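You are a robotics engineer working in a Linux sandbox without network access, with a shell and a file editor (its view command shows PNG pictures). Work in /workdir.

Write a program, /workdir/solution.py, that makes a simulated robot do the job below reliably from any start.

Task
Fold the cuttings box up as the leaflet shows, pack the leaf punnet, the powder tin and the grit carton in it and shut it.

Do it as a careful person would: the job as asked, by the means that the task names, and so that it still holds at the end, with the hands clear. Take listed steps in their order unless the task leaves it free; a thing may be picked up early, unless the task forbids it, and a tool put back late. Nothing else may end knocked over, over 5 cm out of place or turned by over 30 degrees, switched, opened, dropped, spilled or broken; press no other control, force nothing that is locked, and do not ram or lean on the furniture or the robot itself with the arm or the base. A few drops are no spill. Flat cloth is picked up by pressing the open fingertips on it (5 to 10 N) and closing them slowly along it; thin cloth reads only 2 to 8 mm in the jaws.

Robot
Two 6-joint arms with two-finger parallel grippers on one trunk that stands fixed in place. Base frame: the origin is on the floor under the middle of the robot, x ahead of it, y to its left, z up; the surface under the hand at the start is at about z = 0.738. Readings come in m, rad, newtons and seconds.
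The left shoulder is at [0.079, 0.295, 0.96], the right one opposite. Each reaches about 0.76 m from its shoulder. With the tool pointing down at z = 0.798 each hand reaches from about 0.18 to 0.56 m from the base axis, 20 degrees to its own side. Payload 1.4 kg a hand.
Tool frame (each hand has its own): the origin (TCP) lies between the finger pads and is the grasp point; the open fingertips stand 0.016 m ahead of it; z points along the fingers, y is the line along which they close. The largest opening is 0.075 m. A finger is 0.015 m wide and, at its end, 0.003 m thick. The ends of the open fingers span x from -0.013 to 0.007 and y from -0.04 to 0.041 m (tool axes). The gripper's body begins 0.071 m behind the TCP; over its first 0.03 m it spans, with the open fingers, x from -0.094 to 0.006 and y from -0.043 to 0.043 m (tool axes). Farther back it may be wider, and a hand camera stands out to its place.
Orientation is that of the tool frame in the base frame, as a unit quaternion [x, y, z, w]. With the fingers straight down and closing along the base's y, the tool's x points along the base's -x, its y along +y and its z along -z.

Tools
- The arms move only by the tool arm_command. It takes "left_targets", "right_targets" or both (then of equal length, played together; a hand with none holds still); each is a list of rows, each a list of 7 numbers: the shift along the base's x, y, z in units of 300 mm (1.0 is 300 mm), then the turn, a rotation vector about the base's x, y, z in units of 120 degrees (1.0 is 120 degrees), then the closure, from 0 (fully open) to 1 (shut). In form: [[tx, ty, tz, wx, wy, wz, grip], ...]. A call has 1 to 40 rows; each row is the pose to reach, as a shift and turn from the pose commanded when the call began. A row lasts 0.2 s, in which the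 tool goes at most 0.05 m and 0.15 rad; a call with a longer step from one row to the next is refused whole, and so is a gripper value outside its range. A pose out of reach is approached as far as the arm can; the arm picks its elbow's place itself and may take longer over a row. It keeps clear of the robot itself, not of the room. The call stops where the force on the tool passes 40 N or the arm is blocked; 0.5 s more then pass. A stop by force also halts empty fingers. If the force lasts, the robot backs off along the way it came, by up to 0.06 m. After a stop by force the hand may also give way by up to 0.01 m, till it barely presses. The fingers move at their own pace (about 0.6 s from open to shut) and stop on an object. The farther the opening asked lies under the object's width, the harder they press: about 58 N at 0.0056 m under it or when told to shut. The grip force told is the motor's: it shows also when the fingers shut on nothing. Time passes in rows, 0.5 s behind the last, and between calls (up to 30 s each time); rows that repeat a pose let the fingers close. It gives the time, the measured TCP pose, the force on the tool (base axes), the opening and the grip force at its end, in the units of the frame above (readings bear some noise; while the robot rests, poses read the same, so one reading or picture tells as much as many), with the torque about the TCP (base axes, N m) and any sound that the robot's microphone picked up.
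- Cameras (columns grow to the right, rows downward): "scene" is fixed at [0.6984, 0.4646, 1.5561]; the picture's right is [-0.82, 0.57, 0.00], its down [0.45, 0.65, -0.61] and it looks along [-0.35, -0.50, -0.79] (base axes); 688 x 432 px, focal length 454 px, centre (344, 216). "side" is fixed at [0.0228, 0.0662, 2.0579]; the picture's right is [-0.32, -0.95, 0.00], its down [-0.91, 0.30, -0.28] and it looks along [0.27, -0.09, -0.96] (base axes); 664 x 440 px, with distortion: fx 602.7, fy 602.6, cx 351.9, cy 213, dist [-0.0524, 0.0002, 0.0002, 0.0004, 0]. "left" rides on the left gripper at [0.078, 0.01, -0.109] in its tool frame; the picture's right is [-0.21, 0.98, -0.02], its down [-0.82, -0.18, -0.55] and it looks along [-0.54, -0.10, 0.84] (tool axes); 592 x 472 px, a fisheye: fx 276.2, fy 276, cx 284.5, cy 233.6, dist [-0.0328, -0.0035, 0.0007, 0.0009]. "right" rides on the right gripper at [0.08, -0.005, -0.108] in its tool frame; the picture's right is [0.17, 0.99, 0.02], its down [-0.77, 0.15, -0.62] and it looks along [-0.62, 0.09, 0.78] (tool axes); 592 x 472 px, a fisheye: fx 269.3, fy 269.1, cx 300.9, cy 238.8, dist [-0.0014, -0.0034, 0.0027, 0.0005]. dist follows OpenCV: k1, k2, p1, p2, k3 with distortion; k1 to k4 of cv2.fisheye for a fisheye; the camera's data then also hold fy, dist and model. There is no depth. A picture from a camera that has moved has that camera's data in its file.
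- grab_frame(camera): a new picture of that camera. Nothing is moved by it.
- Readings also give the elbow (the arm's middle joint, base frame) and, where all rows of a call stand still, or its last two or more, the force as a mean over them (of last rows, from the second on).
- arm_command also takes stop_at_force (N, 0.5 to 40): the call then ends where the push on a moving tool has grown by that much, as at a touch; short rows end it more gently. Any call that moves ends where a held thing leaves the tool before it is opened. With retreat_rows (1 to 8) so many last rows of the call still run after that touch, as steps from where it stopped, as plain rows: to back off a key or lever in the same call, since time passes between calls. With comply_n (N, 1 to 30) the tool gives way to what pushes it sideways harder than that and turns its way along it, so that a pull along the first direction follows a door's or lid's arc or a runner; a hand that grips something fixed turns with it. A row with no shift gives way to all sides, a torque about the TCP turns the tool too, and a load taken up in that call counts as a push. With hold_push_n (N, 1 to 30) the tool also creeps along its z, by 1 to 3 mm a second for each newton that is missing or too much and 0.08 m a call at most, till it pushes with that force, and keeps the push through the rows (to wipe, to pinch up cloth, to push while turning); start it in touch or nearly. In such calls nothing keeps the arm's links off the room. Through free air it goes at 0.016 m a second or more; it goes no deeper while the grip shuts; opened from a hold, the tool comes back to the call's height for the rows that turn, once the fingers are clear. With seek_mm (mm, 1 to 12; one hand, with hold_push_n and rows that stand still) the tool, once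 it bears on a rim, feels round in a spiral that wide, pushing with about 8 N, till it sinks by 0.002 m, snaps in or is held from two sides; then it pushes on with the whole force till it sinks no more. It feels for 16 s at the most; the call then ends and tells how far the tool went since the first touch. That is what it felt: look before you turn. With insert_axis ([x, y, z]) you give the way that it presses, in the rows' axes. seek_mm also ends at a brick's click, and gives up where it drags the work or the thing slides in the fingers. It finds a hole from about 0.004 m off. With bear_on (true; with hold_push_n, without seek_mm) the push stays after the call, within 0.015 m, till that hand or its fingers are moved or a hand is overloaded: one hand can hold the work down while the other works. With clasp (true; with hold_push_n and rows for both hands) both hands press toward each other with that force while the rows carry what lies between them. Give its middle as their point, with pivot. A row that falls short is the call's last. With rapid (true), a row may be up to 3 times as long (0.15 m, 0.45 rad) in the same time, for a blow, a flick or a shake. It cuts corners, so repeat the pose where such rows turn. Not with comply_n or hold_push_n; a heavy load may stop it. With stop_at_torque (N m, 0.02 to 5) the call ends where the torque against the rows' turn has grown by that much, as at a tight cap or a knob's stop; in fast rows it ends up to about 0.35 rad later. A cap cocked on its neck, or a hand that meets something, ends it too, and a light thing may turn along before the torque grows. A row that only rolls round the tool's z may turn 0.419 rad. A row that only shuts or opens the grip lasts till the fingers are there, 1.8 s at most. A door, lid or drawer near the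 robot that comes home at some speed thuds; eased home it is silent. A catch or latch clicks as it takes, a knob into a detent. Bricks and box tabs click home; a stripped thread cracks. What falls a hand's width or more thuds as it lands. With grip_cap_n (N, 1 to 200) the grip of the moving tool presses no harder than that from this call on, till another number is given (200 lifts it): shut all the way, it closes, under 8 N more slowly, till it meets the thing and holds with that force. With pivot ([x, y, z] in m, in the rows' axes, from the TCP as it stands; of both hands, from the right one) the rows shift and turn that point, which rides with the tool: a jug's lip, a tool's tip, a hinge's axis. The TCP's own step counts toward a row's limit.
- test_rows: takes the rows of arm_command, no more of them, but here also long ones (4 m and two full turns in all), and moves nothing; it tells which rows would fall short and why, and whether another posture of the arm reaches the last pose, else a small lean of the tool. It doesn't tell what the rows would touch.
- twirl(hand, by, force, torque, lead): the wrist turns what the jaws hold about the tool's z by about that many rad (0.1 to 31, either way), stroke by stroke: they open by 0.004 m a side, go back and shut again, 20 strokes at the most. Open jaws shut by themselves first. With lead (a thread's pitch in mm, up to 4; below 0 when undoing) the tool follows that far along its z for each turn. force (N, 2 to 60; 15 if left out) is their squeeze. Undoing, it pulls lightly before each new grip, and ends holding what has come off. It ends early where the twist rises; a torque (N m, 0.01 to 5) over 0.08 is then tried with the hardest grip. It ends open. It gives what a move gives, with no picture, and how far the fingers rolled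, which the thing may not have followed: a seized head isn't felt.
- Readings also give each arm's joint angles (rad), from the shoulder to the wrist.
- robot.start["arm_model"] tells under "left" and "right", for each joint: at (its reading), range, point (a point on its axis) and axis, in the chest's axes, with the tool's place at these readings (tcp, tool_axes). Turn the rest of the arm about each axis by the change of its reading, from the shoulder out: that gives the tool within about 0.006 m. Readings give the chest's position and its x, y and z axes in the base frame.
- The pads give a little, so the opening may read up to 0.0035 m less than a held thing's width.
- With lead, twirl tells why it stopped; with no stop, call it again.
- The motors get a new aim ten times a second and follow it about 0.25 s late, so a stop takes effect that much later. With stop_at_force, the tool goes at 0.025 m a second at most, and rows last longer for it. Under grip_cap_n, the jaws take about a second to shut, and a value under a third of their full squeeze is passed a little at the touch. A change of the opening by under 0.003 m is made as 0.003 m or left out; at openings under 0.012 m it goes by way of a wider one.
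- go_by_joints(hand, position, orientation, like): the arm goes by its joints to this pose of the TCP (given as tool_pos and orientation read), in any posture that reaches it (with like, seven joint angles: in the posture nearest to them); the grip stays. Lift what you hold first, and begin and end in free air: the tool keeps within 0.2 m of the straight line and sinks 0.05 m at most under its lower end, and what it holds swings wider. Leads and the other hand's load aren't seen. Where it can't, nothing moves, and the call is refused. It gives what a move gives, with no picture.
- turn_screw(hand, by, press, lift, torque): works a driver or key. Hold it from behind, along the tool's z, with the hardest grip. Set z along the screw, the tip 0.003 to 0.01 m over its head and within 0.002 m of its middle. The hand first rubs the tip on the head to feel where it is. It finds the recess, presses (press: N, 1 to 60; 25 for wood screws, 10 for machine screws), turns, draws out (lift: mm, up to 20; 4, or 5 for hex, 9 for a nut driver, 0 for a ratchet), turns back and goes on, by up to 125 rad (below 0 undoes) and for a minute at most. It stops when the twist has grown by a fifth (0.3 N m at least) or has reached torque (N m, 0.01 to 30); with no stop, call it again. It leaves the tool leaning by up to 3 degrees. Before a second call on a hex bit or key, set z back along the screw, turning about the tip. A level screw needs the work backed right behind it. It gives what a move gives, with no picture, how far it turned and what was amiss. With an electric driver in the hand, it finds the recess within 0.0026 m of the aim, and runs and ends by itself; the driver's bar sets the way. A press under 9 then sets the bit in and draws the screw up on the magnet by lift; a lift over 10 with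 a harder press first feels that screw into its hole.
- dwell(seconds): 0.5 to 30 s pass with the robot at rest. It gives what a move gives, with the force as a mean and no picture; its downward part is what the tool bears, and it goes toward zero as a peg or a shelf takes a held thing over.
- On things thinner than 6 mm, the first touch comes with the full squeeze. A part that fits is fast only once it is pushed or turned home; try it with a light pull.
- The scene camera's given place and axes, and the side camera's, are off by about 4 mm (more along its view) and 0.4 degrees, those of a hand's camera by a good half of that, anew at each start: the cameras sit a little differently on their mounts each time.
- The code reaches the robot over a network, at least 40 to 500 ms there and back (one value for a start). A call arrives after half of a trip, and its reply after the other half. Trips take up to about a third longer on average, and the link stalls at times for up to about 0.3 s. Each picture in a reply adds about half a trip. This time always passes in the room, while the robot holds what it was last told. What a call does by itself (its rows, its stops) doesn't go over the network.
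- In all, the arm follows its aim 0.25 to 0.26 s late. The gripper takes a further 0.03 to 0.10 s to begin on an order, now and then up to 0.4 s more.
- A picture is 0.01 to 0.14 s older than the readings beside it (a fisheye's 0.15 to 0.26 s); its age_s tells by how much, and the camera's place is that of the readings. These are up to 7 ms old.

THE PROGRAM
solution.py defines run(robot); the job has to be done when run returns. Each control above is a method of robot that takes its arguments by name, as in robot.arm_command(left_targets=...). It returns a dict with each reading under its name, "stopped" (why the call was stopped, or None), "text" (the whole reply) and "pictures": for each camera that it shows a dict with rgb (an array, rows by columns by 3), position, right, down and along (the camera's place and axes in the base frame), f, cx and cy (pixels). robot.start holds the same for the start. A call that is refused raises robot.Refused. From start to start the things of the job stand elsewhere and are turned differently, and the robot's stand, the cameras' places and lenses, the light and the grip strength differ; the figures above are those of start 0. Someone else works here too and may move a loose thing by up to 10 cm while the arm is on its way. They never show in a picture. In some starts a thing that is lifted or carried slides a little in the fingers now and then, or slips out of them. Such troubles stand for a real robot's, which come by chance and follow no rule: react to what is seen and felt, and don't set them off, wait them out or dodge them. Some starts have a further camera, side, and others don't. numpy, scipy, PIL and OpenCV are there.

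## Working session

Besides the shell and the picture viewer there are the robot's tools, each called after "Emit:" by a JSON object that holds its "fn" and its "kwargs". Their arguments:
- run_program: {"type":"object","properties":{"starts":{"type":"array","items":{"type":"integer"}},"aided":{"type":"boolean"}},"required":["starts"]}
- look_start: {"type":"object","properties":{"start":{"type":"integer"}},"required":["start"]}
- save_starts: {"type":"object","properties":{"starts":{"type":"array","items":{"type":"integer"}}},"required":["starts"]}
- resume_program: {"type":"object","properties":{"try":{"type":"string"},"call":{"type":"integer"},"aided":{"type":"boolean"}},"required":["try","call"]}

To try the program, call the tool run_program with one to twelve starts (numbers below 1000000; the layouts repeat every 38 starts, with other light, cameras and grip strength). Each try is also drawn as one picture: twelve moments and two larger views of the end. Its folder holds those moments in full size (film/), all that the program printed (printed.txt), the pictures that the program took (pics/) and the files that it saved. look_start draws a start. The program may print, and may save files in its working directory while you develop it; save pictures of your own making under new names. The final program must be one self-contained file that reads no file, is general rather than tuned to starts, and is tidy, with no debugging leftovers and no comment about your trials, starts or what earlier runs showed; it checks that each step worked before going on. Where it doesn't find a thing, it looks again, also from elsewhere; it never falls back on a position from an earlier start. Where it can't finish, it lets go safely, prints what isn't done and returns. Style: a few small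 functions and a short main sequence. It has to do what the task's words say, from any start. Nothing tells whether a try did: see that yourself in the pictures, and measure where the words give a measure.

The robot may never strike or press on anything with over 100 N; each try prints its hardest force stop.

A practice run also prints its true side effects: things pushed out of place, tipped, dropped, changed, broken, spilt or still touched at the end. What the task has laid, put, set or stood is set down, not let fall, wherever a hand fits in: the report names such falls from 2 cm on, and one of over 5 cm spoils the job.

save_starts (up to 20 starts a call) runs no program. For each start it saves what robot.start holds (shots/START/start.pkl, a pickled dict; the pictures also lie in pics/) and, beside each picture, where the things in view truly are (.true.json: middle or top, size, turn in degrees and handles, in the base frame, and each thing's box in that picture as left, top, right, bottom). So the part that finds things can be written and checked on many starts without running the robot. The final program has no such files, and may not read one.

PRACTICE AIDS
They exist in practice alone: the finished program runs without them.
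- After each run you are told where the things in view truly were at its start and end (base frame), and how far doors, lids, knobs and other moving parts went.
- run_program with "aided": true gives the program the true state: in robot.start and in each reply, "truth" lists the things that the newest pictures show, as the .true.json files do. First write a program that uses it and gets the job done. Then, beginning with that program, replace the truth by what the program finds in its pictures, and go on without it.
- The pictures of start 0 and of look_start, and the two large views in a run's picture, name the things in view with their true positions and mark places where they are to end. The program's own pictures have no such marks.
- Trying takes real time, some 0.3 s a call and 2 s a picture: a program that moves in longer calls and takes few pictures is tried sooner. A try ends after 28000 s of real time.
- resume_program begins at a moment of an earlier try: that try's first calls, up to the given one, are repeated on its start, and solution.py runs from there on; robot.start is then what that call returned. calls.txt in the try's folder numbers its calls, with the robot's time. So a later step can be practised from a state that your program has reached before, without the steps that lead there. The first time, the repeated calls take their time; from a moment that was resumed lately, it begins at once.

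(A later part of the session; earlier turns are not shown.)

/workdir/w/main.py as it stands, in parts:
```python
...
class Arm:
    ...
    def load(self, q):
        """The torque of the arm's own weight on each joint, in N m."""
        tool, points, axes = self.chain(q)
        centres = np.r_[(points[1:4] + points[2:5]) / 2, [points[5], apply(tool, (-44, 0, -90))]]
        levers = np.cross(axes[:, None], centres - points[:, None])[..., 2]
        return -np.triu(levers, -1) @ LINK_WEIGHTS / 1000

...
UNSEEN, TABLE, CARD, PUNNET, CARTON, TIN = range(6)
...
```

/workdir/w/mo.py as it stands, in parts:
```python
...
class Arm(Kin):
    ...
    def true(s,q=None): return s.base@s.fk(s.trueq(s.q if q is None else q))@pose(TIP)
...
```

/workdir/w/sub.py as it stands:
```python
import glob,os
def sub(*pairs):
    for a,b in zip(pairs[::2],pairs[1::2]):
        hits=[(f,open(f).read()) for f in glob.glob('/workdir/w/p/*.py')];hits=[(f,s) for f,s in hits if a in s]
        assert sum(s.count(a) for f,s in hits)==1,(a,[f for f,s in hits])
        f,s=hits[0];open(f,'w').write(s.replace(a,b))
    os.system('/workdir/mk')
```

```bash
cd /workdir && sed -n 561,950p solution.py
```

```text
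        """Leads arms together through their ways, which are in the box frame unless another is given."""
        frame = self.frame if frame is None else frame
        mirror = np.diag([1, np.sign(np.linalg.det(frame)), 1, 1])
        rows = {arm: [] for arm in paths}
        for ways in zip(*paths.values()):
            legs, times = [], [ROW_TIME]
            for arm, way in zip(paths, ways):
                at, push = apply(mirror, way.at), frame[:3, :3] @ way.push
                first, last = arm.goal @ pose(at), frame @ pose(way.place, way.axes) @ mirror
                change = gap(first, last)
                if abs(roll_of(last) - roll_of(first)) > 180:  # The wrist has to go the long way round.
                    change[3:] -= 2 * np.pi * unit(change[3:])
                legs.append((arm, at, first, change, arm.push, push))
                times += [way.seconds, norm(change[:3]) / speed, np.degrees(norm(change[3:])) / spin,
                          norm(push - arm.push) / 20]
                if way.opening not in (None, arm.opening):
                    times.append(.4 + abs(way.opening - arm.opening) / 45)
                    arm.opening = way.opening
            count = int(np.ceil(max(times) / ROW_TIME - 1e-6))
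            for arm, at, first, change, before, push in legs:
                rows[arm] += [arm.row(moved(first, t * change) @ pose(-at), before + t * (push - before), at)
                              for t in np.arange(1, count + 1) / count]
        self.play(rows, options)

    def play(self, rows, options):
        for i in range(0, max(map(len, rows.values())), MOST_ROWS):
            self.send({arm: rows[arm][i:i + MOST_ROWS] for arm in rows}, options)

    def send(self, rows, options):
        """Plays rows. Where card merely leaves the jaws the robot stops too; then both arms go on as they were."""
        targets = {arm.name + '_targets': arm.targets(rows[arm]) for arm in rows}
        strides = [norm(np.diff(t[:, :6], axis=0, prepend=0).reshape(-1, 2, 3), axis=2) for t in targets.values()]
        reply = self.robot.arm_command(**{name: t.tolist() for name, t in targets.items()},
                                       rapid=bool(np.any(np.concatenate(strides) > (.16, .069))), **options)
        self.clicks += reply['text'].count('click')
        for arm in self.arms:
            arm.note(reply)
        why = reply['stopped']
        lost = [arm for arm in self.arms if why or f'{arm.name} hand out of reach' in reply['text']]
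        for arm in lost:
            arm.sent, arm.in_step = arm.read, False
        if why and 'left the tool' in why:
            done = int(re.search(r'\d+', why + ' 1').group()) - 1
            rest = {arm: rows[arm][done:] + rows[arm][-1:] for arm in rows}
            count = max(map(len, rest.values()))
            self.play({arm: arm.eased(rest.get(arm, [arm.last_row] * count)) for arm in self.arms}, {})
        elif lost:
            for arm in lost:
                arm.restart()
            raise Stopped(why or 'a pose was out of reach')

    def settle(self, arm):
        """A stop leaves the commanded pose unknown; in free air this sets it anew."""
        with suppress(self.robot.Refused):
            reply = self.robot.go_by_joints(hand=arm.name, position=(arm.sent[:3, 3] / 1000).tolist(),
                                            orientation=Rotation.from_matrix(arm.sent[:3, :3]).as_quat().tolist(),
                                            like=np.insert(arm.q, 2, 0).tolist())
            arm.note(reply)
            arm.in_step = not reply['stopped']

    def rise(self, *arms, height=80, loosen=0):
        """Takes the push off these hands, opens them by `loosen`, and lifts them straight up."""
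        paths = {}
        for arm in arms:
            place, axes = arm.goal[:3, 3], arm.goal[:3, :3]
            paths[arm] = (Way(place, axes), Way(place, axes, min(75, arm.width + loosen) if loosen else None),
                          Way((*place[:2], max(height, place[2])), axes))
        self.move(paths, ROOM)
        for arm in arms:
            if not arm.in_step:
                self.settle(arm)

    def park(self, *arms):
        self.rise(*arms)
        self.move({arm: [Way((0, -210, 130), aim(150)) if arm is self.fore else Way((0, 310, 130), aim(210))]
                   for arm in arms}, speed=200)

    def spread_arms(self):
        self.rise(*self.arms)
        self.move({arm: [Way((360, 320 * arm.side, 130), aim(-20 * arm.side))] for arm in self.arms}, ROOM, speed=200)

    def see(self, ways, frame=None):
        self.move({arm: (way, stay(way, .6)) for arm, way in ways.items()}, frame, speed=180)
        return [View(self.robot.grab_frame(camera=arm.name)['pictures'][arm.name], arm) for arm in ways]

    def see_box(self, height=130, aslant=False):
        self.rise(*self.arms, height=height - 30)
        rear = Way((0, 280, height - 70), aim(180, -40), 0) if aslant else Way((0, 225, height), aim(270), 0)
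        return self.see({self.fore: Way((0, -75, height), aim(90), 0), self.rear: rear})

    def look(self, hoped, height=130):
        """Sees where the box is and how far the creases in `hoped` are folded, then parks both hands."""
        for extra in (0, 60):
            seen = make_out({**self.box, **hoped}, self.see_box(height + extra, aslant='lid' in hoped), [*hoped])
            if seen:
                self.box.update(seen)
                return self.park(*self.arms)
        raise Failed('the box cannot be made out')

    def until(self, done, act, hoped, what, height=130):
        """Acts and looks until done() holds."""
        for _ in range(8):
            try:
                act()
            except Stopped:
                self.rise(*self.arms, height=height, loosen=10)
            self.look(hoped, height)
            if done():
                return
            if abs(self.box['y']) > 160:  # It has slid out of one hand's reach.
                break
        raise Failed(what)


# ---------------------------------------------------------------- carrying things

def bearing(arm, place):
    return np.degrees(np.arctan2(*(place - arm.points[0])[1::-1]))


def stretch(arm, place):
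    return norm((place - arm.points[0])[..., :2], axis=-1)


def grasp_for(job, kind):
    """The arm that is nearer to a thing, and its tool axes for taking it across its width."""
    place, heading = job.things[kind][:2]
    arm = job.arms[int(place[1] < 0)]
    roll = bearing(arm, place) if kind == TIN else nearest(heading, bearing(arm, place))
    return arm, aim(roll, np.clip((290 - place[0]) / 4, 0, 16), 180)


def try_pick(job, kind, shift):
    """Looks at a thing from above and grips it; returns the arm, or None if it lay elsewhere or was missed."""
    before = job.things[kind]
    arm, axes = grasp_for(job, kind)
    job.spread_arms()
    job.go(arm, Way(before.place + 100 * Z, axes, 75), frame=ROOM, speed=180, grip_cap_n=200)
    thing = find_things(job, job.see({arm: Way(before.place + 70 * Z, axes)}, ROOM)).get(kind)
    job.things[kind] = thing or find_things(job, survey(job, shift)).get(kind, before)
    twist = 0 if kind == TIN else nearest(before.heading - job.things[kind].heading, 0)
    if thing is None or norm(thing.place - before.place) > 20 or abs(twist) > 22:
        return None
    axes = axes @ turn(Z, twist)
    job.go(arm, Way(thing.place + 45 * Z, axes, min(75, thing.width + 22)), Way(thing.place + 7 * Z, axes),
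           frame=ROOM, speed=50)
    job.go(arm, Way(thing.place + 7 * Z, axes, 0, seconds=2.5), frame=ROOM, grip_cap_n=8)
    if abs(arm.width - thing.width) < 12 and arm.tip()[2, 3] < 14:
        return arm
    job.rise(arm, loosen=20)
    return None


def pick(job, kind):
    for attempt in range(8):
        with suppress(Stopped):
            if arm := try_pick(job, kind, 25 * (attempt % 3)):
                return arm
    raise Failed(f'the {NAMES[kind]} could not be picked up')


def set_down(job, arm, place, axes, frame=None):
    """Lowers what a hand holds and lets go of it; tells whether it came down all the way."""
    job.go(arm, Way(place + 22 * Z, axes), frame=frame)
    job.go(arm, Way(place, axes), Way(place, axes, None, -.7 * Z, seconds=.6), frame=frame, speed=25)
    if arm.tip()[2, 3] > place[2] + 9:
        return False
    job.go(arm, Way(place, axes, arm.width + 7, seconds=1.2), Way(place + 50 * Z, axes), frame=frame, speed=60)
    return True


def set_aside(job, kind, spots):
    """Moves a thing low over the table to the free spot of the arm that takes it."""
    for _ in range(8):
        arm = pick(job, kind)
        held, width, spot = arm.tip(), arm.width, spots[arm]
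        place, swivel = held[:3, 3], bearing(arm, spot) - bearing(arm, held[:3, 3])
        end, axes = spot + place[2] * Z, turn(Z, swivel) @ held[:3, :3]
        with suppress(Stopped):
            job.go(arm, Way(place + 38 * Z, held[:3, :3]), Way(end + 38 * Z, axes), frame=ROOM, speed=100)
        if arm.width > width - 8:
            set_down(job, arm, end, axes, ROOM)
            job.rise(arm, loosen=10)
            job.things[kind] = job.things[kind]._replace(place=spot, heading=job.things[kind].heading + swivel)
            return
    raise Failed(f'the {NAMES[kind]} could not be set aside')


# ---------------------------------------------------------------- getting ready

# A notch in the blank's outline at its front and one across from it at its back, each with the way out of it.
NOTCHES = np.array([[(84, -129, 0), (.7, -.7, 0)], [(-98, 130, 0), (-.9, .43, 0)]])


def between(box, target, part):
    return flat_box(*(box[name] + part * (target[name] - box[name]) for name in PLACE))


def survey(job, shift=0):
    """Pictures of the whole work area."""
    job.rise(*job.arms, height=120)
    return [view for x, y, tilt in ((330, 150, 0), (420, 150, 20), (420, 360, 20), (330, 360, 0))
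            for view in job.see({arm: Way((x + shift / 2, arm.side * (y + shift), 200), aim(0, tilt, 0), 0)
                                 for arm in job.arms}, ROOM)]


def learn_arms(job, blank, views):
    """Finds the arms' errors and the blank's place from views of it; tells whether both hands saw enough of it."""
    sights = [s for s in (sight(view, blank) for view in views) if s]
    if any(sum(s.view.arm is arm for s in sights) < 2 for arm in job.arms):
        return False
    job.series.append((blank, sights))
    job.box = calibrate(job.arms, job.series)
    for view in views:
        view.camera = view.expected()
    return True


def look_round(job):
    """Finds the blank and the three things; returns a map of the table."""
    for shift in (0, 50, -30):
        views = survey(job, shift)
        if learn_arms(job, find_blank(views), views):
            job.things.update(find_things(job, views))
            if len(job.things) == len(NAMES):
                return top_view(views, 0)
    raise Failed('the blank or one of the things was not found')


def work_place(job, ground):
    """Where the blank is best folded: across the robot's front, on the table and short of what stands behind."""
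    band = np.isin(ground, (TABLE, CARD, CARTON, TIN)) & (table_top(ground) > 0)
    band |= norm(GRID - job.things[PUNNET].place, axis=-1) < 65
    band = cv2.morphologyEx(np.uint8(band), cv2.MORPH_CLOSE, disc(16))[:, abs(GRID[0, :, 1]) < 180].all(1)
    taken = GRID[~band, 0, 0]
    near, far = taken[taken < 400].max(initial=100), taken[taken > 480].min(initial=800)
    yaw = nearest(0, job.box['yaw'])
    return flat_box(np.clip(np.clip(378, near + 95, far - 155), 365, 412), -45 * np.cos(np.radians(yaw)), yaw)


def handy(places):
    """Whether an upright hand can take a thing there."""
    return (places[..., 0] > 290) & (np.hypot(places[..., 0] - 60, abs(places[..., 1]) - 300) < 450)


def make_room(job, ground, target):
    """Sets aside the things that lie in the blank's way or are awkward to reach."""
    swept = np.zeros(ground.shape, np.uint8)
    edges = np.concatenate([box_edges(between(job.box, target, part))[0] for part in (0, .5, 1)])
    cv2.fillConvexPoly(swept, cv2.convexHull(cells(edges)[:, ::-1].copy()), 1)
    room = clearance(swept == 0)
    for kind in sorted(NAMES, key=lambda k: -abs(job.things[k].place[1])):
        place = job.things[kind].place
        if room[tuple(cells(place))] > job.things[kind].length / 2 + 35 and handy(place):
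            continue
        others = [norm(GRID - thing.place, axis=-1) - 45 for k, thing in job.things.items() if k != kind]
        ground[(norm(GRID - place, axis=-1) < 60) & (table_top(ground) > 0)] = TABLE
        table = cv2.morphologyEx(np.uint8(ground == TABLE), cv2.MORPH_CLOSE, disc(16))
        merit = np.min([clearance(table), room - 40, *others], axis=0).clip(max=60)
        merit -= 1000 * ~(handy(GRID + 15 * X) & handy(GRID - 15 * X))
        best = {arm: np.argmax(merit - norm(GRID - (380, 360 * arm.side, 0), axis=-1) / 10) for arm in job.arms}
        set_aside(job, kind, {arm: GRID.reshape(-1, 3)[cell] for arm, cell in best.items()})


def slide_blank(job, target):
    """Moves the blank between two fingertips in opposite notches; they stand askew, so as not to wedge in a slit."""
    def spot(arm, s, part, out=0):
        notch, mouth = NOTCHES[int(arm is job.rear)] * (s, 1, 1)
        return apply(box_frame(between(job.box, target, part)), notch + out * mouth)

    def awkward(s):
        places = {arm: spot(arm, s, 0) for arm in job.arms}
        return max(200 - sum(arm.side * place[1] for arm, place in places.items()),
                   *(max(stretch(arm, place) - 510, 290 - place[0]) for arm, place in places.items()))

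    def way(arm, part, out, height=0, force=0, pull=0):
        place = spot(arm, diagonal, part, out)
        roll = (1 - part) * (job.box['yaw'] - target['yaw']) - 45 * arm.side
        axes = aim(roll, np.clip(stretch(arm, place) / 5 - 80, 0, 35), bearing(arm, place))
        push = pull * unit(spot(arm, diagonal, part + .1, out) - place) - force * Z
        return Way(place + height * Z, axes, 0, push, seconds=.4)

    diagonal = min((1, -1), key=awkward)
    job.move({arm: [way(arm, 0, 15, 60), way(arm, 0, 15, 12)] for arm in job.arms}, ROOM)
    job.move({arm: [way(arm, 0, 15), way(arm, 0, 15, 0, 1.5), way(arm, 0, -6, 0, 1.5),
                    *(way(arm, part, -6, 0, 1.5, 1) for part in np.linspace(0, 1, 7))] for arm in job.arms},
             ROOM, speed=30)
    for _ in range(3):  # The soft arms lag: lead them on by what is missing, with only a light squeeze between them.
        tips = np.array([arm.tip()[:3, 3] * (1, 1, 0) for arm in job.arms])
        goals = np.array([arm.goal[:3, 3] + (spot(arm, diagonal, 1) - tip).clip(-8, 8)
                          for arm, tip in zip(job.arms, tips)])
        leads, line = goals - tips, unit(tips[1] - tips[0])
        excess = ((leads[0] - leads[1]) @ line / 2 - 6) * line
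        job.move({arm: [way(arm, 1, 0, 0, 1.5, 1)._replace(place=goal - arm.side * excess)]
                  for arm, goal in zip(job.arms, goals)}, ROOM, speed=30)
    job.move({arm: [way(arm, 1, 6, 0, 1.5), way(arm, 1, 14), way(arm, 1, 14, 15)] for arm in job.arms}, ROOM, speed=30)


def locate_blank(job):
    job.rise(*job.arms)
    views = job.see({arm: Way((400, 140 * arm.side, 170), aim(0, 8, 0), 0) for arm in job.arms}, ROOM)
    blank, fitted = fit_box(find_blank(views), views, {'x': 10, 'y': 10, 'yaw': 4})
    if fitted > 250:
        job.box = blank
    else:
        look_round(job)


def lay_out_blank(job):
    """Brings the blank to where both hands can work on it, and there learns the arms' errors closely."""
    ground = look_round(job)
    target = work_place(job, ground)
    make_room(job, ground, target)
    for _ in range(9):
        with suppress(Stopped):
            locate_blank(job)
            job.box['yaw'] = nearest(job.box['yaw'], target['yaw'], 360)
            if all(abs(job.box[name] - target[name]) < most for name, most in zip(PLACE, (7, 12, 3))):
                break
            slide_blank(job, target)
    else:
        raise Failed('the blank could not be slid into reach')
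    for _ in range(2):
        views = job.see_box()
        for arm, s, y0 in ((job.fore, 1, 0), (job.rear, -1, 130)):
            job.park(*job.arms)
            for x, y, z, roll, tilt in ((0, -110, 70, 0, 0), (-30, -110, 70, 0, 45), (-80, -90, 80, 50, 0),
                                        (-30, 40, 80, 0, 20), (-70, -30, 70, -45, 0), (-70, -60, 80, -90, 30),
                                        (70, -60, 80, -90, 30), (60, -20, 70, -90, 0)):
                views += job.see({arm: Way((x, y0 + s * y, z), aim(180 + s * roll, s * tilt))})
        if learn_arms(job, job.box, views):
            return job.look({})
    raise Failed('the blank cannot be made out')


# ---------------------------------------------------------------- folding

def hold_down(job, arm, y, axes, force=22, z=3):
    spot = np.array([0, y, z])
    job.go(arm, Way((0, y, 90), axes, 0), Way(spot + 12 * Z, axes))
    job.go(arm, Way(spot, axes), Way(spot, axes, 0, -2 * Z, seconds=.4), Way(spot, axes, 0, -force * Z, seconds=2),
           speed=30)


def nip(job, arm, crease, out, length, axes, rocks=(14, 22)):
    """Starts a fold: one finger presses behind the crease, the other grips the panel's edge, and the hand rocks."""
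    axis, finger, spot = np.cross(out, Z), np.sign(axes[:, 1] @ out), crease - 4 * out + HALF_CARD * Z

    def way(angle, span, opening, force=0, height=0, share=0, seconds=0):
        rock = turn(axis, angle)
        return Way(spot + height * Z + rock @ out * span * share, rock @ axes, opening,
                   -force * Z - .33 * max(force - 4, 0) * out, finger * span * (share - .5) * Y, seconds)

    span, wide = length + 4, length + 12
    job.go(arm, way(-3, wide, wide, height=70), way(-3, wide, wide, height=12),
           way(-3, wide, wide, height=10, seconds=.6))
    job.go(arm, way(-3, wide, wide), way(-3, wide, wide, 2, share=.2, seconds=.4), way(-3, wide, wide, 24, share=.2),
           way(-3, span, 0, 24, share=.2, seconds=1), speed=30, grip_cap_n=13.5)
    if arm.width > span + 1:  # The outer finger has caught the table's edge: ease it up over that.
        job.go(arm, way(2, span, 0, 24, share=.2, seconds=4))
    for angle in rocks:
        if arm.width < length - 8:
            raise Stopped('the edge slipped')
        job.go(arm, way(angle, span, 0, 24, seconds=1.6), way(angle, span, 0, 24, seconds=2.6))
    job.go(arm, way(15, span, 0, 24), way(15, span, span + 8, 3, seconds=.4), way(15, span + 8, None),
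           way(15, span + 8, None, height=30), way(0, span + 8, None, height=70))


def swing(job, arm, crease, out, length, axes, first, lean, angle, seconds, moment, last):
    """Lifts a started panel on one fingertip and holds it overfolded, so that it springs back to about upright."""
    axis, edge, opening = np.cross(out, Z), length * out - HALF_CARD * Z, 48
    tilt = turn(axis, -lean)
    at = (-6 * np.sign(axes[2, 0].round(2)), opening / 2 * np.sign(axes[:, 1] @ out), 0)

    def way(place, push=0 * Z):
        return Way(crease + place, tilt @ axes, opening, push, at)

    def strain(fold):
        return np.clip((fold - max(first, 10)) / 40, 0, 1)

    def under(fold, bite=0, off=0, height=0):
        return way(turn(axis, fold) @ edge - 11 * tilt @ Z + off * out + height * Z,
                   0 * Z if off else turn(axis, fold) @ (strain(fold) * moment / length * Z - bite * out))

    def behind(fold, effort):
        lift = turn(axis, fold)
        inset, inward = (12, 0) if fold < 110 else (16, .25)
        return way(lift @ (edge - inset * out), effort * moment / (length - inset) * lift @ (Z - inward * out))

    low, middle, high, upright = np.clip((16, 35, 55, 90), first, 90 - lean)
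```

```bash
cd /workdir && sed -n 951,1310p solution.py
```

```text
    job.go(arm, under(low, off=12, height=70), under(low, off=12, height=10))
    job.go(arm, under(low, off=10), under(low, off=-1), stay(under(low + 1, 4.5), .6), under(middle, 4.5),
           under(high, 2), under(upright), speed=30)
    job.go(arm, under(upright)._replace(place=under(upright).place - .8 * (job.lag(arm) @ out) * out),
           *(behind(fold, 1.1 * strain(fold)) for fold in range(100, angle - 10, 20)),
           stay(behind(angle, last), 1), stay(behind(angle, last), seconds), speed=40)
    job.go(arm, behind(.85 * angle, .5), behind(.68 * angle, .1), behind(.53 * angle, 0),
           way(turn(axis, angle / 2) @ edge + 15 * Z + 8 * out), speed=50)
    job.rise(arm)


def raise_sides(job):
    def flat():
        return [s for s in (-1, 1) if job.box['side', s] < 74]

    def act():
        for s in flat()[::-1]:
            if job.box['side', s] < 8:
                nip(job, job.fore, np.array([81.5 * s, -40, HALF_CARD]), s * X, 51, aim(90))
        job.go(job.fore, Way((-120, -50, 90), aim(90, 30)))
        hold_down(job, job.rear, 45, aim(270, -38))
        for s in flat():
            swing(job, job.fore, np.array([81.5 * s, -40, HALF_CARD]), s * X, 51, aim(90, 30), job.box['side', s],
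                  lean=7 + 2 * s, angle=151, seconds=10, moment=160, last=3.3)

    ears = {('ear', s, end): -20 for s in (-1, 1) for end in (-1, 1)}
    job.until(lambda: not flat(), act, {('side', -1): 89, ('side', 1): 89, **ears}, 'the sides are not up')


def fold_ear(job, arm, s, end, seen):
    """Pinches an ear and turns it well past the right angle to which it springs back; tells whether it was held."""
    def way(fold, opening, height=30, finger=0):
        place = (81.5 * s, 66 * end, 0) + turn(Z, fold * s * end) @ (0, 46 * end, height)
        axes = aim(180 + (max(fold, 10 + 10 * s) - 90) * s * end)
        return Way(place, axes, opening, at=finger * opening / 2 * Y)

    first = max(seen, 0)
    job.go(arm, way(seen - 28, 64, 70, -end), way(seen - 28, 64, 30, -end), way(first - 18, 64, 30, -end))
    job.go(arm, way(first + 6 + 8 * s, 0), grip_cap_n=20)
    job.go(arm, *(way(fold, 0) for fold in np.linspace(first + 23, 143, 7)), stay(way(143, 0), 6))
    held = arm.width > 1
    job.go(arm, way(120, 0), way(95, 0), way(86, 0), way(86, 16), way(86, 16, 70))
    return held


def fold_ears(job, end):
    def out():
        return [s for s in (-1, 1) if s not in turned or job.box['ear', s, end] < 60]

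    def act():
        if end < 0:
            hold_down(job, job.rear, 145, aim(270, -35), 20)
        else:
            hold_down(job, job.fore, -95, aim(180, 30))
        for s in out():
            seen = job.box['ear', s, end]
            if fold_ear(job, job.fore if end < 0 else job.rear, s, end, seen if s in turned else min(seen, -20)):
                turned.add(s)

    turned = set()
    job.until(lambda: not out(), act, {('ear', -1, end): 84, ('ear', 1, end): 84}, 'the ears are not folded in')


def fold_ears_in(job):
    fold_ears(job, -1)
    fold_ears(job, 1)


def outer_finger(y, z, tilt, opening, push=(0, 0)):
    """A way of the fore hand's finger that is farther from the lid."""
    return Way((0, y, z), aim(180, tilt), opening, (0, *push), opening / 2 * Y)


def lift_front(job):
    """Gets a finger under the inner wall, lifts the front wall by it and starts the crease at the wall's top."""
    def arc(y, z, radius, angle, tilt, moment=140, bite=0):
        lift = turn(X, -angle)[1:, 1:]
        return outer_finger(*((y, z) - radius * lift[:, 0]), tilt, 42, lift @ (bite, moment / radius))

    arm = job.fore
    job.go(arm, outer_finger(-190, 40, 36, 42), outer_finger(-190, 12, 36, 42), grip_cap_n=200)
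    job.go(arm, outer_finger(-186, 4, 36, 42), outer_finger(-170, 4, 36, 42), outer_finger(-168, 5, 36, 42, (1.5, .5)),
           outer_finger(-165, 19, 36, 42, (1.5, 1)), speed=30)
    job.go(arm, *(arc(-69, HALF_CARD, radius, angle, 38, bite=bite) for radius, angle, bite in (
        (96, 25, 1), (92, 40, .5), (84, 55, 0), (76, 72, 0), (72, 86, 0), (71, 97, 0))), speed=40)
    job.go(arm, *(stay(arc(-69, 53, 22, angle, 90 - .4 * angle, 170), 1) for angle in (125, 145, 165, 185)), speed=30)
    expect_height(arm, -13, 20)
    job.go(arm, *(stay(arc(-64, 53, 22, angle, 10, 170), 1.4) for angle in (205, 225, 225, 225)), speed=30)
    job.go(arm, arc(-66, 53, 30, 220, 10, 50), arc(-66, 53, 40, 190, 20, 0), arc(-66, 53, 50, 160, 30, 0),
           outer_finger(-50, 115, 30, 42), speed=50)


def lock_front(job):
    """One finger backs the front wall while the other folds the inner wall over the ears and presses it home."""
    def fork(angle, radius, tilt, push, wall=-70.5, shut=False):
        _, y, z = (0, -66, 54) + turn(X, -angle) @ Y * -radius
        cos, sin = np.cos(np.radians(tilt)), np.sin(np.radians(tilt))
        span = (y - wall) / cos if tilt > 0 else (y - wall) * cos + (z - 53) * sin
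        return Way((0, y, z), aim(180, tilt), 0 if shut else span, (0, *push), -span / 2 * Y, 2 * shut)

    arm = job.fore
    job.go(arm, outer_finger(-160, 110, 30, 42), outer_finger(-160, 28, 60, 50), grip_cap_n=200)
    job.go(arm, outer_finger(-125, 32, 60, 50, (.3, 0)), outer_finger(-100, 36, 60, 50, (1, -.5)),
           outer_finger(-72, 35, 58, 50, (3.5, -1)), speed=35)
    job.go(arm, fork(155, 28, 44, (3.5, -2), -72), fork(175, 28, 30, (3, -3.5), -72), speed=30)
    for way in (fork(200, 31, 12, (2.5, -5), -72), fork(220, 38, -3, (1.5, -5), -72), fork(238, 45, -15, (0, -4), -72)):
        job.go(arm, way, speed=30)
        expect_height(arm, -20, 13)
    for angle, radius, tilt, down, grip in ((250, 42, -15, 0, 15), (262, 39, -12, 0, 30), (262, 37, 0, 0, 30),
                                            (262, 37, 0, 10, 8), (262, 37, 0, 22, 18)):
        if job.clicks < 2:
            job.go(arm, fork(angle, radius, tilt, (0, -down), shut=True), speed=30, grip_cap_n=grip)
    job.go(arm, fork(262, 37, 0, (0, 0), shut=True))
    job.go(arm, stay(outer_finger(-76, 18, 0, 20), 2), outer_finger(-80, 80, 0, 28))


def fold_front(job):
    def press_top():
        job.park(job.rear)
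        hold_down(job, job.fore, -64, aim(120), 24, z=55)
        job.rise(job.fore, height=110)

    def act():
        if job.box['front'] > 62:
            press_top()
            if job.clicks >= 2:
                return
        if job.box['front'] + job.box['top'] + job.box['inner'] < 7:
            nip(job, job.fore, np.array([0, -127, HALF_CARD]), -Y, 48.6, aim(180), (16, 26, 34))
        hold_down(job, job.rear, 40, aim(270, -42))
        if job.box['front'] < 35:
            lift_front(job)
        lock_front(job)
        if job.clicks:
            press_top()

    locked = {'front': 90, 'top': 87, 'inner': 93}
    job.until(lambda: job.clicks >= 2 and job.box['front'] > 62, act, locked, 'the front wall is not locked')
    job.box.update(locked)


def raise_wings_and_flap(job):
    def flat():
        return [s for s in (-1, 1) if job.box['wing', s] < 87]

    def act():
        for s in flat()[::-1]:
            if job.box['wing', s] < 9:
                nip(job, job.rear, np.array([77 * s, 200, HALF_CARD]), s * X, 43, aim(270))
        if job.box['flap'] < 9:
            nip(job, job.rear, np.array([0, 248, HALF_CARD]), Y, 43, aim(180))
        job.go(job.rear, Way((0, 300, 100), aim(270, -36)))
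        hold_down(job, job.fore, 130, aim(185, 21))
        for s in flat():
            swing(job, job.rear, np.array([77 * s, 208, HALF_CARD]), s * X, 43, aim(270, -36), job.box['wing', s],
                  lean=6 + s, angle=168, seconds=1, moment=140, last=2.2)
        if job.box['flap'] < 63:
            job.go(job.rear, Way((0, 310, 100), aim(180, -15)))
            swing(job, job.rear, np.array([0, 248, HALF_CARD]), Y, 43, aim(180), job.box['flap'],
                  lean=15, angle=125, seconds=2, moment=130, last=.85)

    job.until(lambda: not flat() and job.box['flap'] >= 63, act, {('wing', -1): 93, ('wing', 1): 93, 'flap': 77},
              "the lid's wings and flap are not up")


# ---------------------------------------------------------------- packing and shutting

def packing_axes(job, arm, kind):
    return aim(180 if kind == CARTON else 270 if arm is job.rear else 90)


def box_place(job, kind):
    return apply(inv(job.frame), job.things[kind].place)


def in_box(job, kind):
    return all(abs(box_place(job, kind)[:2]) < (65, 52))


def put_in(job, kind, slot):
    """Carries a thing to its slot, or back again if it does not go down there; tells whether it was set in."""
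    arm = pick(job, kind)
    held, width = arm.tip(), arm.width
    place, axes, square = held[:3, 3], held[:3, :3], packing_axes(job, arm, kind)
    s = 1 if arm is job.rear else -1
    lifted, gate = Way((*place[:2], 45), axes), Way((0, 80 + 230 * s, 78), aim(180 + 30 * s))
    job.go(arm, lifted, frame=ROOM)
    with suppress(Stopped):
        job.go(arm, gate, Way(slot + 78 * Z, square))
        if arm.width < width - 8:
            return False
        if set_down(job, arm, slot + (place[2] + 2 * HALF_CARD) * Z, square):
            return True
    job.rise(arm)
    job.go(arm, gate)
    job.go(arm, lifted, frame=ROOM)
    set_down(job, arm, place, axes, ROOM)
    return False


def set_right(job, kind, slot):
    """Grips a thing that lies in the box anew and moves it to its slot; tells whether it was set down there."""
    place = box_place(job, kind)
    arm = job.fore if place[1] + slot[1] < 14 else job.rear
    axes = packing_axes(job, arm, kind)
    job.spread_arms()
    job.go(arm, Way(place + 80 * Z, axes, job.things[kind].width + 12), Way(place + 50 * Z, axes), grip_cap_n=200)
    job.go(arm, Way(place + 33 * Z, axes), speed=30)
    place -= job.lag(arm) * (.8, .8, 0)
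    job.go(arm, Way(place + 33 * Z, axes, seconds=.4), Way(place + 10 * Z, axes), speed=30)
    expect_height(arm, -15, 8)
    job.go(arm, Way(place + 10 * Z, axes, 0, seconds=2.5), Way(place + 20 * Z, axes), speed=30, grip_cap_n=8)
    return set_down(job, arm, slot + 10 * Z, axes)


def find_packed(job, kind):
    """Looks into the box from two sides, since glare may hide one end of a thing; failing that, all round."""
    looks = [find_things(job, job.see({job.fore: Way((x, 40, 110), aim(90), 75)})) for x in (-15, 40)]
    seen = sorted((look[kind] for look in looks if kind in look), key=lambda t: abs(t.length - USUAL_SIZES[kind][0]))
    return seen[0] if seen else find_things(job, survey(job)).get(kind, job.things[kind])


def pack_one(job, kind, slot):
    """Packs a thing until it is seen at its slot, clear of where the lid's wings and flap come down."""
    for _ in range(8):
        done = False
        with suppress(Stopped):
            done = (set_right if in_box(job, kind) else put_in)(job, kind, slot)
        job.rise(*job.arms, loosen=8)
        job.park(*job.arms)
        thing = job.things[kind] = find_packed(job, kind)
        place, unsure = box_place(job, kind), abs(thing.length - USUAL_SIZES[kind][0]) / 2
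        miss = norm((place - slot) * (1, .5 if kind == PUNNET else 1, 0))
        if done and miss < 4 + max(3, unsure) and place[1] - thing.width / 2 > -52:
            return
    if not in_box(job, kind):
        raise Failed(f'the {NAMES[kind]} is not packed')


def pack(job):
    end = np.sign(box_place(job, TIN)[1])
    for kind, x, y in ((PUNNET, -36, 6), (CARTON, 31, 4 - 23 * end), (TIN, 31, 4 + 29 * end)):
        pack_one(job, kind, np.array([x, y, 0]))
    job.look({})


def on_lid(angle, distance, off=1):
    """A place over the lid's outside, with the back wall upright, and the direction into the lid there."""
    axes = turn(X, 90 + angle)
    return (0, 69, 52.5) + axes @ (0, distance, -HALF_CARD - off), axes @ Z


def start_back_wall(job):
    """With the front wall held, nudges the back ears in and lifts the lid by a wing so that it stays off the table."""
    def wall(height, opening, force=0):
        return Way((-38, -66, height), aim(180, 12, 0), opening, -force * Z)

    def wing(angle, opening=0, height=0, effort=0):
        lift = turn(X, angle)
        return Way((75, 69, HALF_CARD + height) + lift @ (0, 130, 26), aim(270, .2 * angle - 12), opening,
                   effort * lift @ (0, .5, 1.2))

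    job.go(job.fore, wall(80, 30), wall(32, 30))
    job.go(job.fore, stay(wall(32, 0), 1.6), wall(32, 0, 8), grip_cap_n=20)
    high, behind, inward = (Way((0, y, z), aim(270, -36), 70) for y, z in ((125, 80), (100, 36), (70, 36)))
    job.go(job.rear, high, behind)
    job.go(job.rear, inward, behind, high, speed=40)
    job.go(job.rear, wing(0, 26, 50), wing(0, 26))
    job.go(job.rear, stay(wing(0), 1.6), grip_cap_n=12)
    job.go(job.rear, *(wing(angle, effort=1) for angle in (15, 35, 52, 64)), stay(wing(64, effort=1), 8), speed=60)
    held = job.rear.width > 1
    job.go(job.rear, wing(50, effort=.7), wing(37), stay(wing(37, 20), 1), wing(37, 20, 40), speed=60)
    job.go(job.rear, Way((90, 300, 160), aim(220, -30)))
    job.go(job.fore, wall(32, 0), wall(32, 24), wall(70, 24))
    if not held:
        raise Stopped('the wing slipped')


def raise_back_wall(job):
    """The fore hand backs the box while the rear hand pushes the back wall upright and the lid half over."""
    def stop(force, y=-72, z=40):
        return outer_finger(y, z, 60, 0, (force, -.3 * force))

    def under(radius, angle, tilt, effort=1):
        lift = turn(X, angle)
        return Way((0, 69, HALF_CARD) + lift @ Y * radius, aim(180, -tilt), 56,
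                   effort * lift @ (0, -.7, 160 / radius), 28 * Y)

    def over(angle, tilt):
        place, inward = on_lid(angle, 42, 1.5)
        return Way(place, aim(180, -tilt), 56, 3.3 * inward, 28 * Y)

    job.go(job.fore, stop(0, -95, 65), stop(0, -85), grip_cap_n=200)
    job.go(job.rear, *(Way((0, y, z), aim(180, -65), 0) for y, z in ((302, 55), (265, 35), (218, 35))), grip_cap_n=200)
    job.both((stop(0, -80), under(150, 24, 65, 0)), (stop(1), under(95, 38, 65, .3)), speed=50)
    job.both((stop(2), under(84, 55, 63)), (stop(2), under(82, 75, 60)), speed=40)
    job.both((stop(3), over(28, 60)), speed=40)
    job.both((stop(2), over(44, 58)), (stop(1), over(57, 52)), speed=30)


def tuck_lid(job):
    """The rear hand holds the back wall while the fore hand cups the lid's end, tucks the flap in and presses."""
    def back(push, down=1, tilt=62, opening=56):
        return Way((0, 71.5, 37), aim(180, -tilt), opening, (0, -push, -down), -opening / 2 * Y)

    def cup(angle, distance, push=0, down=0, tilt=16, off=1, opening=40):
        return Way(on_lid(angle, distance, off)[0], aim(180, tilt), opening, (0, push, -down), -opening / 2 * Y)

    job.go(job.rear, back(1.5, 3.5, 46), speed=30)
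    job.go(job.fore, outer_finger(-125, 52, 60, 0), outer_finger(-115, 155, 60, 40), cup(36, 118))
    job.both((cup(45, 118), back(1.5, 3, 46)), (stay(cup(46, 118, -.3, .3), 2), back(.5)), speed=30)
    job.both((cup(47, 110, .3, .7), back(1)), (cup(53, 106, 1, 1.5), back(1.5)), speed=20)
    job.both((cup(61, 95, 3, 2.5), back(3)), speed=20)
    job.both((cup(67, 95, 2.9, 4), back(3)), speed=20)
    job.both((cup(75, 95, 2.3, 5, 12), back(2.6)), speed=20)
    expect_height(job.fore, -25, 8)
    job.both((cup(78, 95, 1.5, 5, 12), back(2.5)), (cup(79, 95, .5, 4, 8, opening=52), back(2.5)), speed=20)
    job.both((cup(80, 96, 0, 3, -12, opening=52), back(2.5)), (cup(81, 96, 0, 3, -12), back(2.5)), speed=20)
    home = cup(90, 96, 0, 8, -3)
    job.both((home, back(3, 0)), (stay(home, 12), back(3, 0)), speed=20)
    job.go(job.rear, back(0, 0, 62, 62), Way((0, 120, 110), aim(180, -50)))
    job.park(job.rear)
    job.go(job.fore, stay(cup(90, 96, tilt=-3, opening=46), 2), cup(90, 96, tilt=-3, off=40, opening=46), speed=30)


def shut(job):
    def act():
        if job.box['back'] + job.box['lid'] < 14:
            start_back_wall(job)
        raise_back_wall(job)
        tuck_lid(job)

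    job.until(lambda: job.box['back'] > 83 and job.box['back'] + job.box['lid'] > 176.8, act,
              {'lid': 92, 'back': 88, 'flap': 88}, 'the lid is not shut', height=190)
    job.spread_arms()


STEPS = (('laying out the blank', lay_out_blank), ('sides up', raise_sides), ('ears in', fold_ears_in),
         ('front wall up and locked', fold_front), ('wings and flap up', raise_wings_and_flap),
         ('packing', pack), ('back wall up and lid shut', shut))


def run(robot):
    job = Job(robot)
    for number, (_, step) in enumerate(STEPS):
        try:
            step(job)
        except (Failed, robot.Refused) as why:
            print(f'Stopped: {why}. Not done: {", ".join(name for name, _ in STEPS[number:])}.')
            with suppress(Failed, robot.Refused):
                job.rise(*job.arms, height=150, loosen=10)
            return
    print('The box is folded, packed and shut.')
```

```bash
cd /workdir; ls; ls w | tr '\n' ' '; ls /tmp/*leaf* w/*leaf* 2>/dev/null
```

```text
lg
lp
lq
mk
pics
runs
shots
sm
sol
solution.py
start0
w
```

```bash
cd /workdir && python - <<'E'
import glob,json,cv2,numpy as np
best=[]
for p in glob.glob('shots/*/pics/*.true.json')+glob.glob('shots/*/*.true.json'):
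    d=json.load(open(p))
    L=d if isinstance(d,list) else d.get('things',d)
    it=L.items() if isinstance(L,dict) else [(t.get('name'),t) for t in L]
    for n,t in it:
        if n and 'leaflet' in n:
            b=t.get('box')
            if b: best.append(((b[2]-b[0])*(b[3]-b[1]),p,b))
best.sort(reverse=True)
ims=[]
for a,p,b in [x for x in best if 'scene' in x[1] or 'side' in x[1]][:4]:
    print(a,p,b)
    im=cv2.imread(p.replace('.true.json','.png'))
    b=[int(max(0,v)) for v in b]
    ims.append(cv2.resize(im[b[1]:b[3],b[0]:b[2]],(800,700),interpolation=cv2.INTER_CUBIC))
cv2.imwrite('/tmp/leaf.png',np.vstack([np.hstack(ims[:2]),np.hstack(ims[2:])]))
E
```

```text
Traceback (most recent call last):
  File "<stdin>", line 18, in <module>
ValueError: need at least one array to concatenate
```

View /tmp/leaf.png

```text
The path /tmp/leaf.png does not exist. Please provide a valid path.
```

```bash
cd /workdir && ls shots/0 shots/0/pics; grep -l leaflet shots/*/pics/*.true.json | head; python - <<'E'
import glob,cv2,numpy as np
ps=sorted(glob.glob('shots/*/pics/*scene.png'),key=lambda p:int(p.split('/')[1]))
r=[]
for p in ps:
    im=cv2.imread(p); m=np.uint8(im.min(-1)>185)
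    m=cv2.morphologyEx(m,cv2.MORPH_CLOSE,np.ones((5,5)))
    n,l,st,_=cv2.connectedComponentsWithStats(m)
    for i in range(1,n):
        x,y,w,h,a=st[i]
        e=cv2.Canny(im[y:y+h,x:x+w],80,160).mean()
        if a>4000 and e>15: r.append((a,p,(x,y,w,h)))
r.sort(reverse=True)
ims=[]
for a,p,(x,y,w,h) in r[:4]:
    print(a,p); ims.append(cv2.resize(cv2.imread(p)[y:y+h,x:x+w],(750,700),interpolation=cv2.INTER_CUBIC))
cv2.imwrite('/tmp/leaf.png',np.vstack([np.hstack(ims[:2]),np.hstack(ims[2:])]))
E
```

```text
shots/0:
pics
start.pkl

shots/0/pics:
000_left.json
000_left.png
000_left.true.json
000_right.json
000_right.png
000_right.true.json
000_scene.json
000_scene.png
000_scene.true.json
000_side.json
000_side.png
000_side.true.json
45117 shots/36/pics/000_scene.png
30338 shots/3/pics/000_scene.png
26028 shots/21/pics/000_scene.png
21312 shots/14/pics/000_scene.png
```

View /tmp/leaf.png

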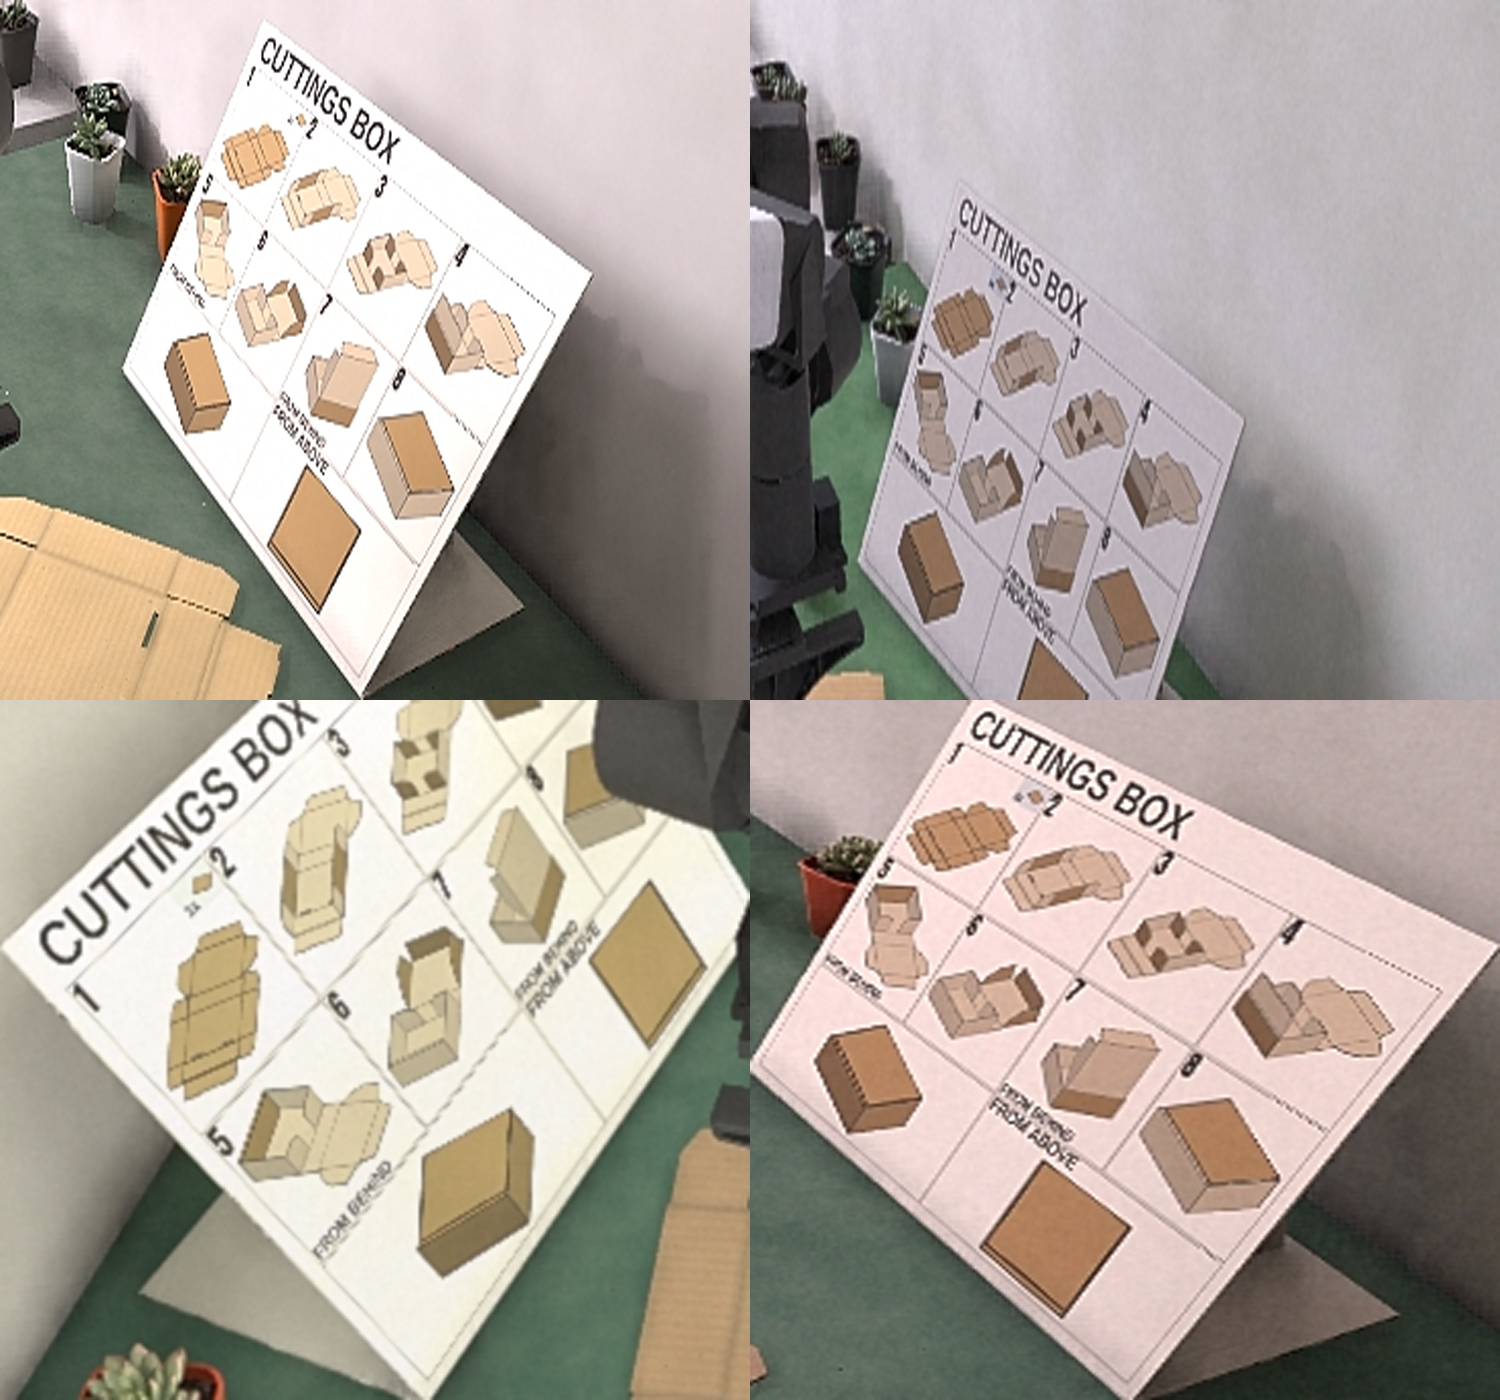

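```bash
cd /workdir/w && python -c "
from sub import sub
sub('((PUNNET, -36, 6), (CARTON, 31, 4 - 23 * end), (TIN, 31, 4 + 29 * end))','((PUNNET, -36, 6), (TIN, 31, 5 + 32 * end), (CARTON, 31, 4 - 24 * end))')" && cd .. && diff w/main.py w/final_v2.py; cp w/main.py solution.py
```

```text
1192c1192
<     for kind, x, y in ((PUNNET, -36, 6), (TIN, 31, 5 + 32 * end), (CARTON, 31, 4 - 24 * end)):
---
>     for kind, x, y in ((PUNNET, -36, 6), (CARTON, 31, 4 - 23 * end), (TIN, 31, 4 + 29 * end)):
```

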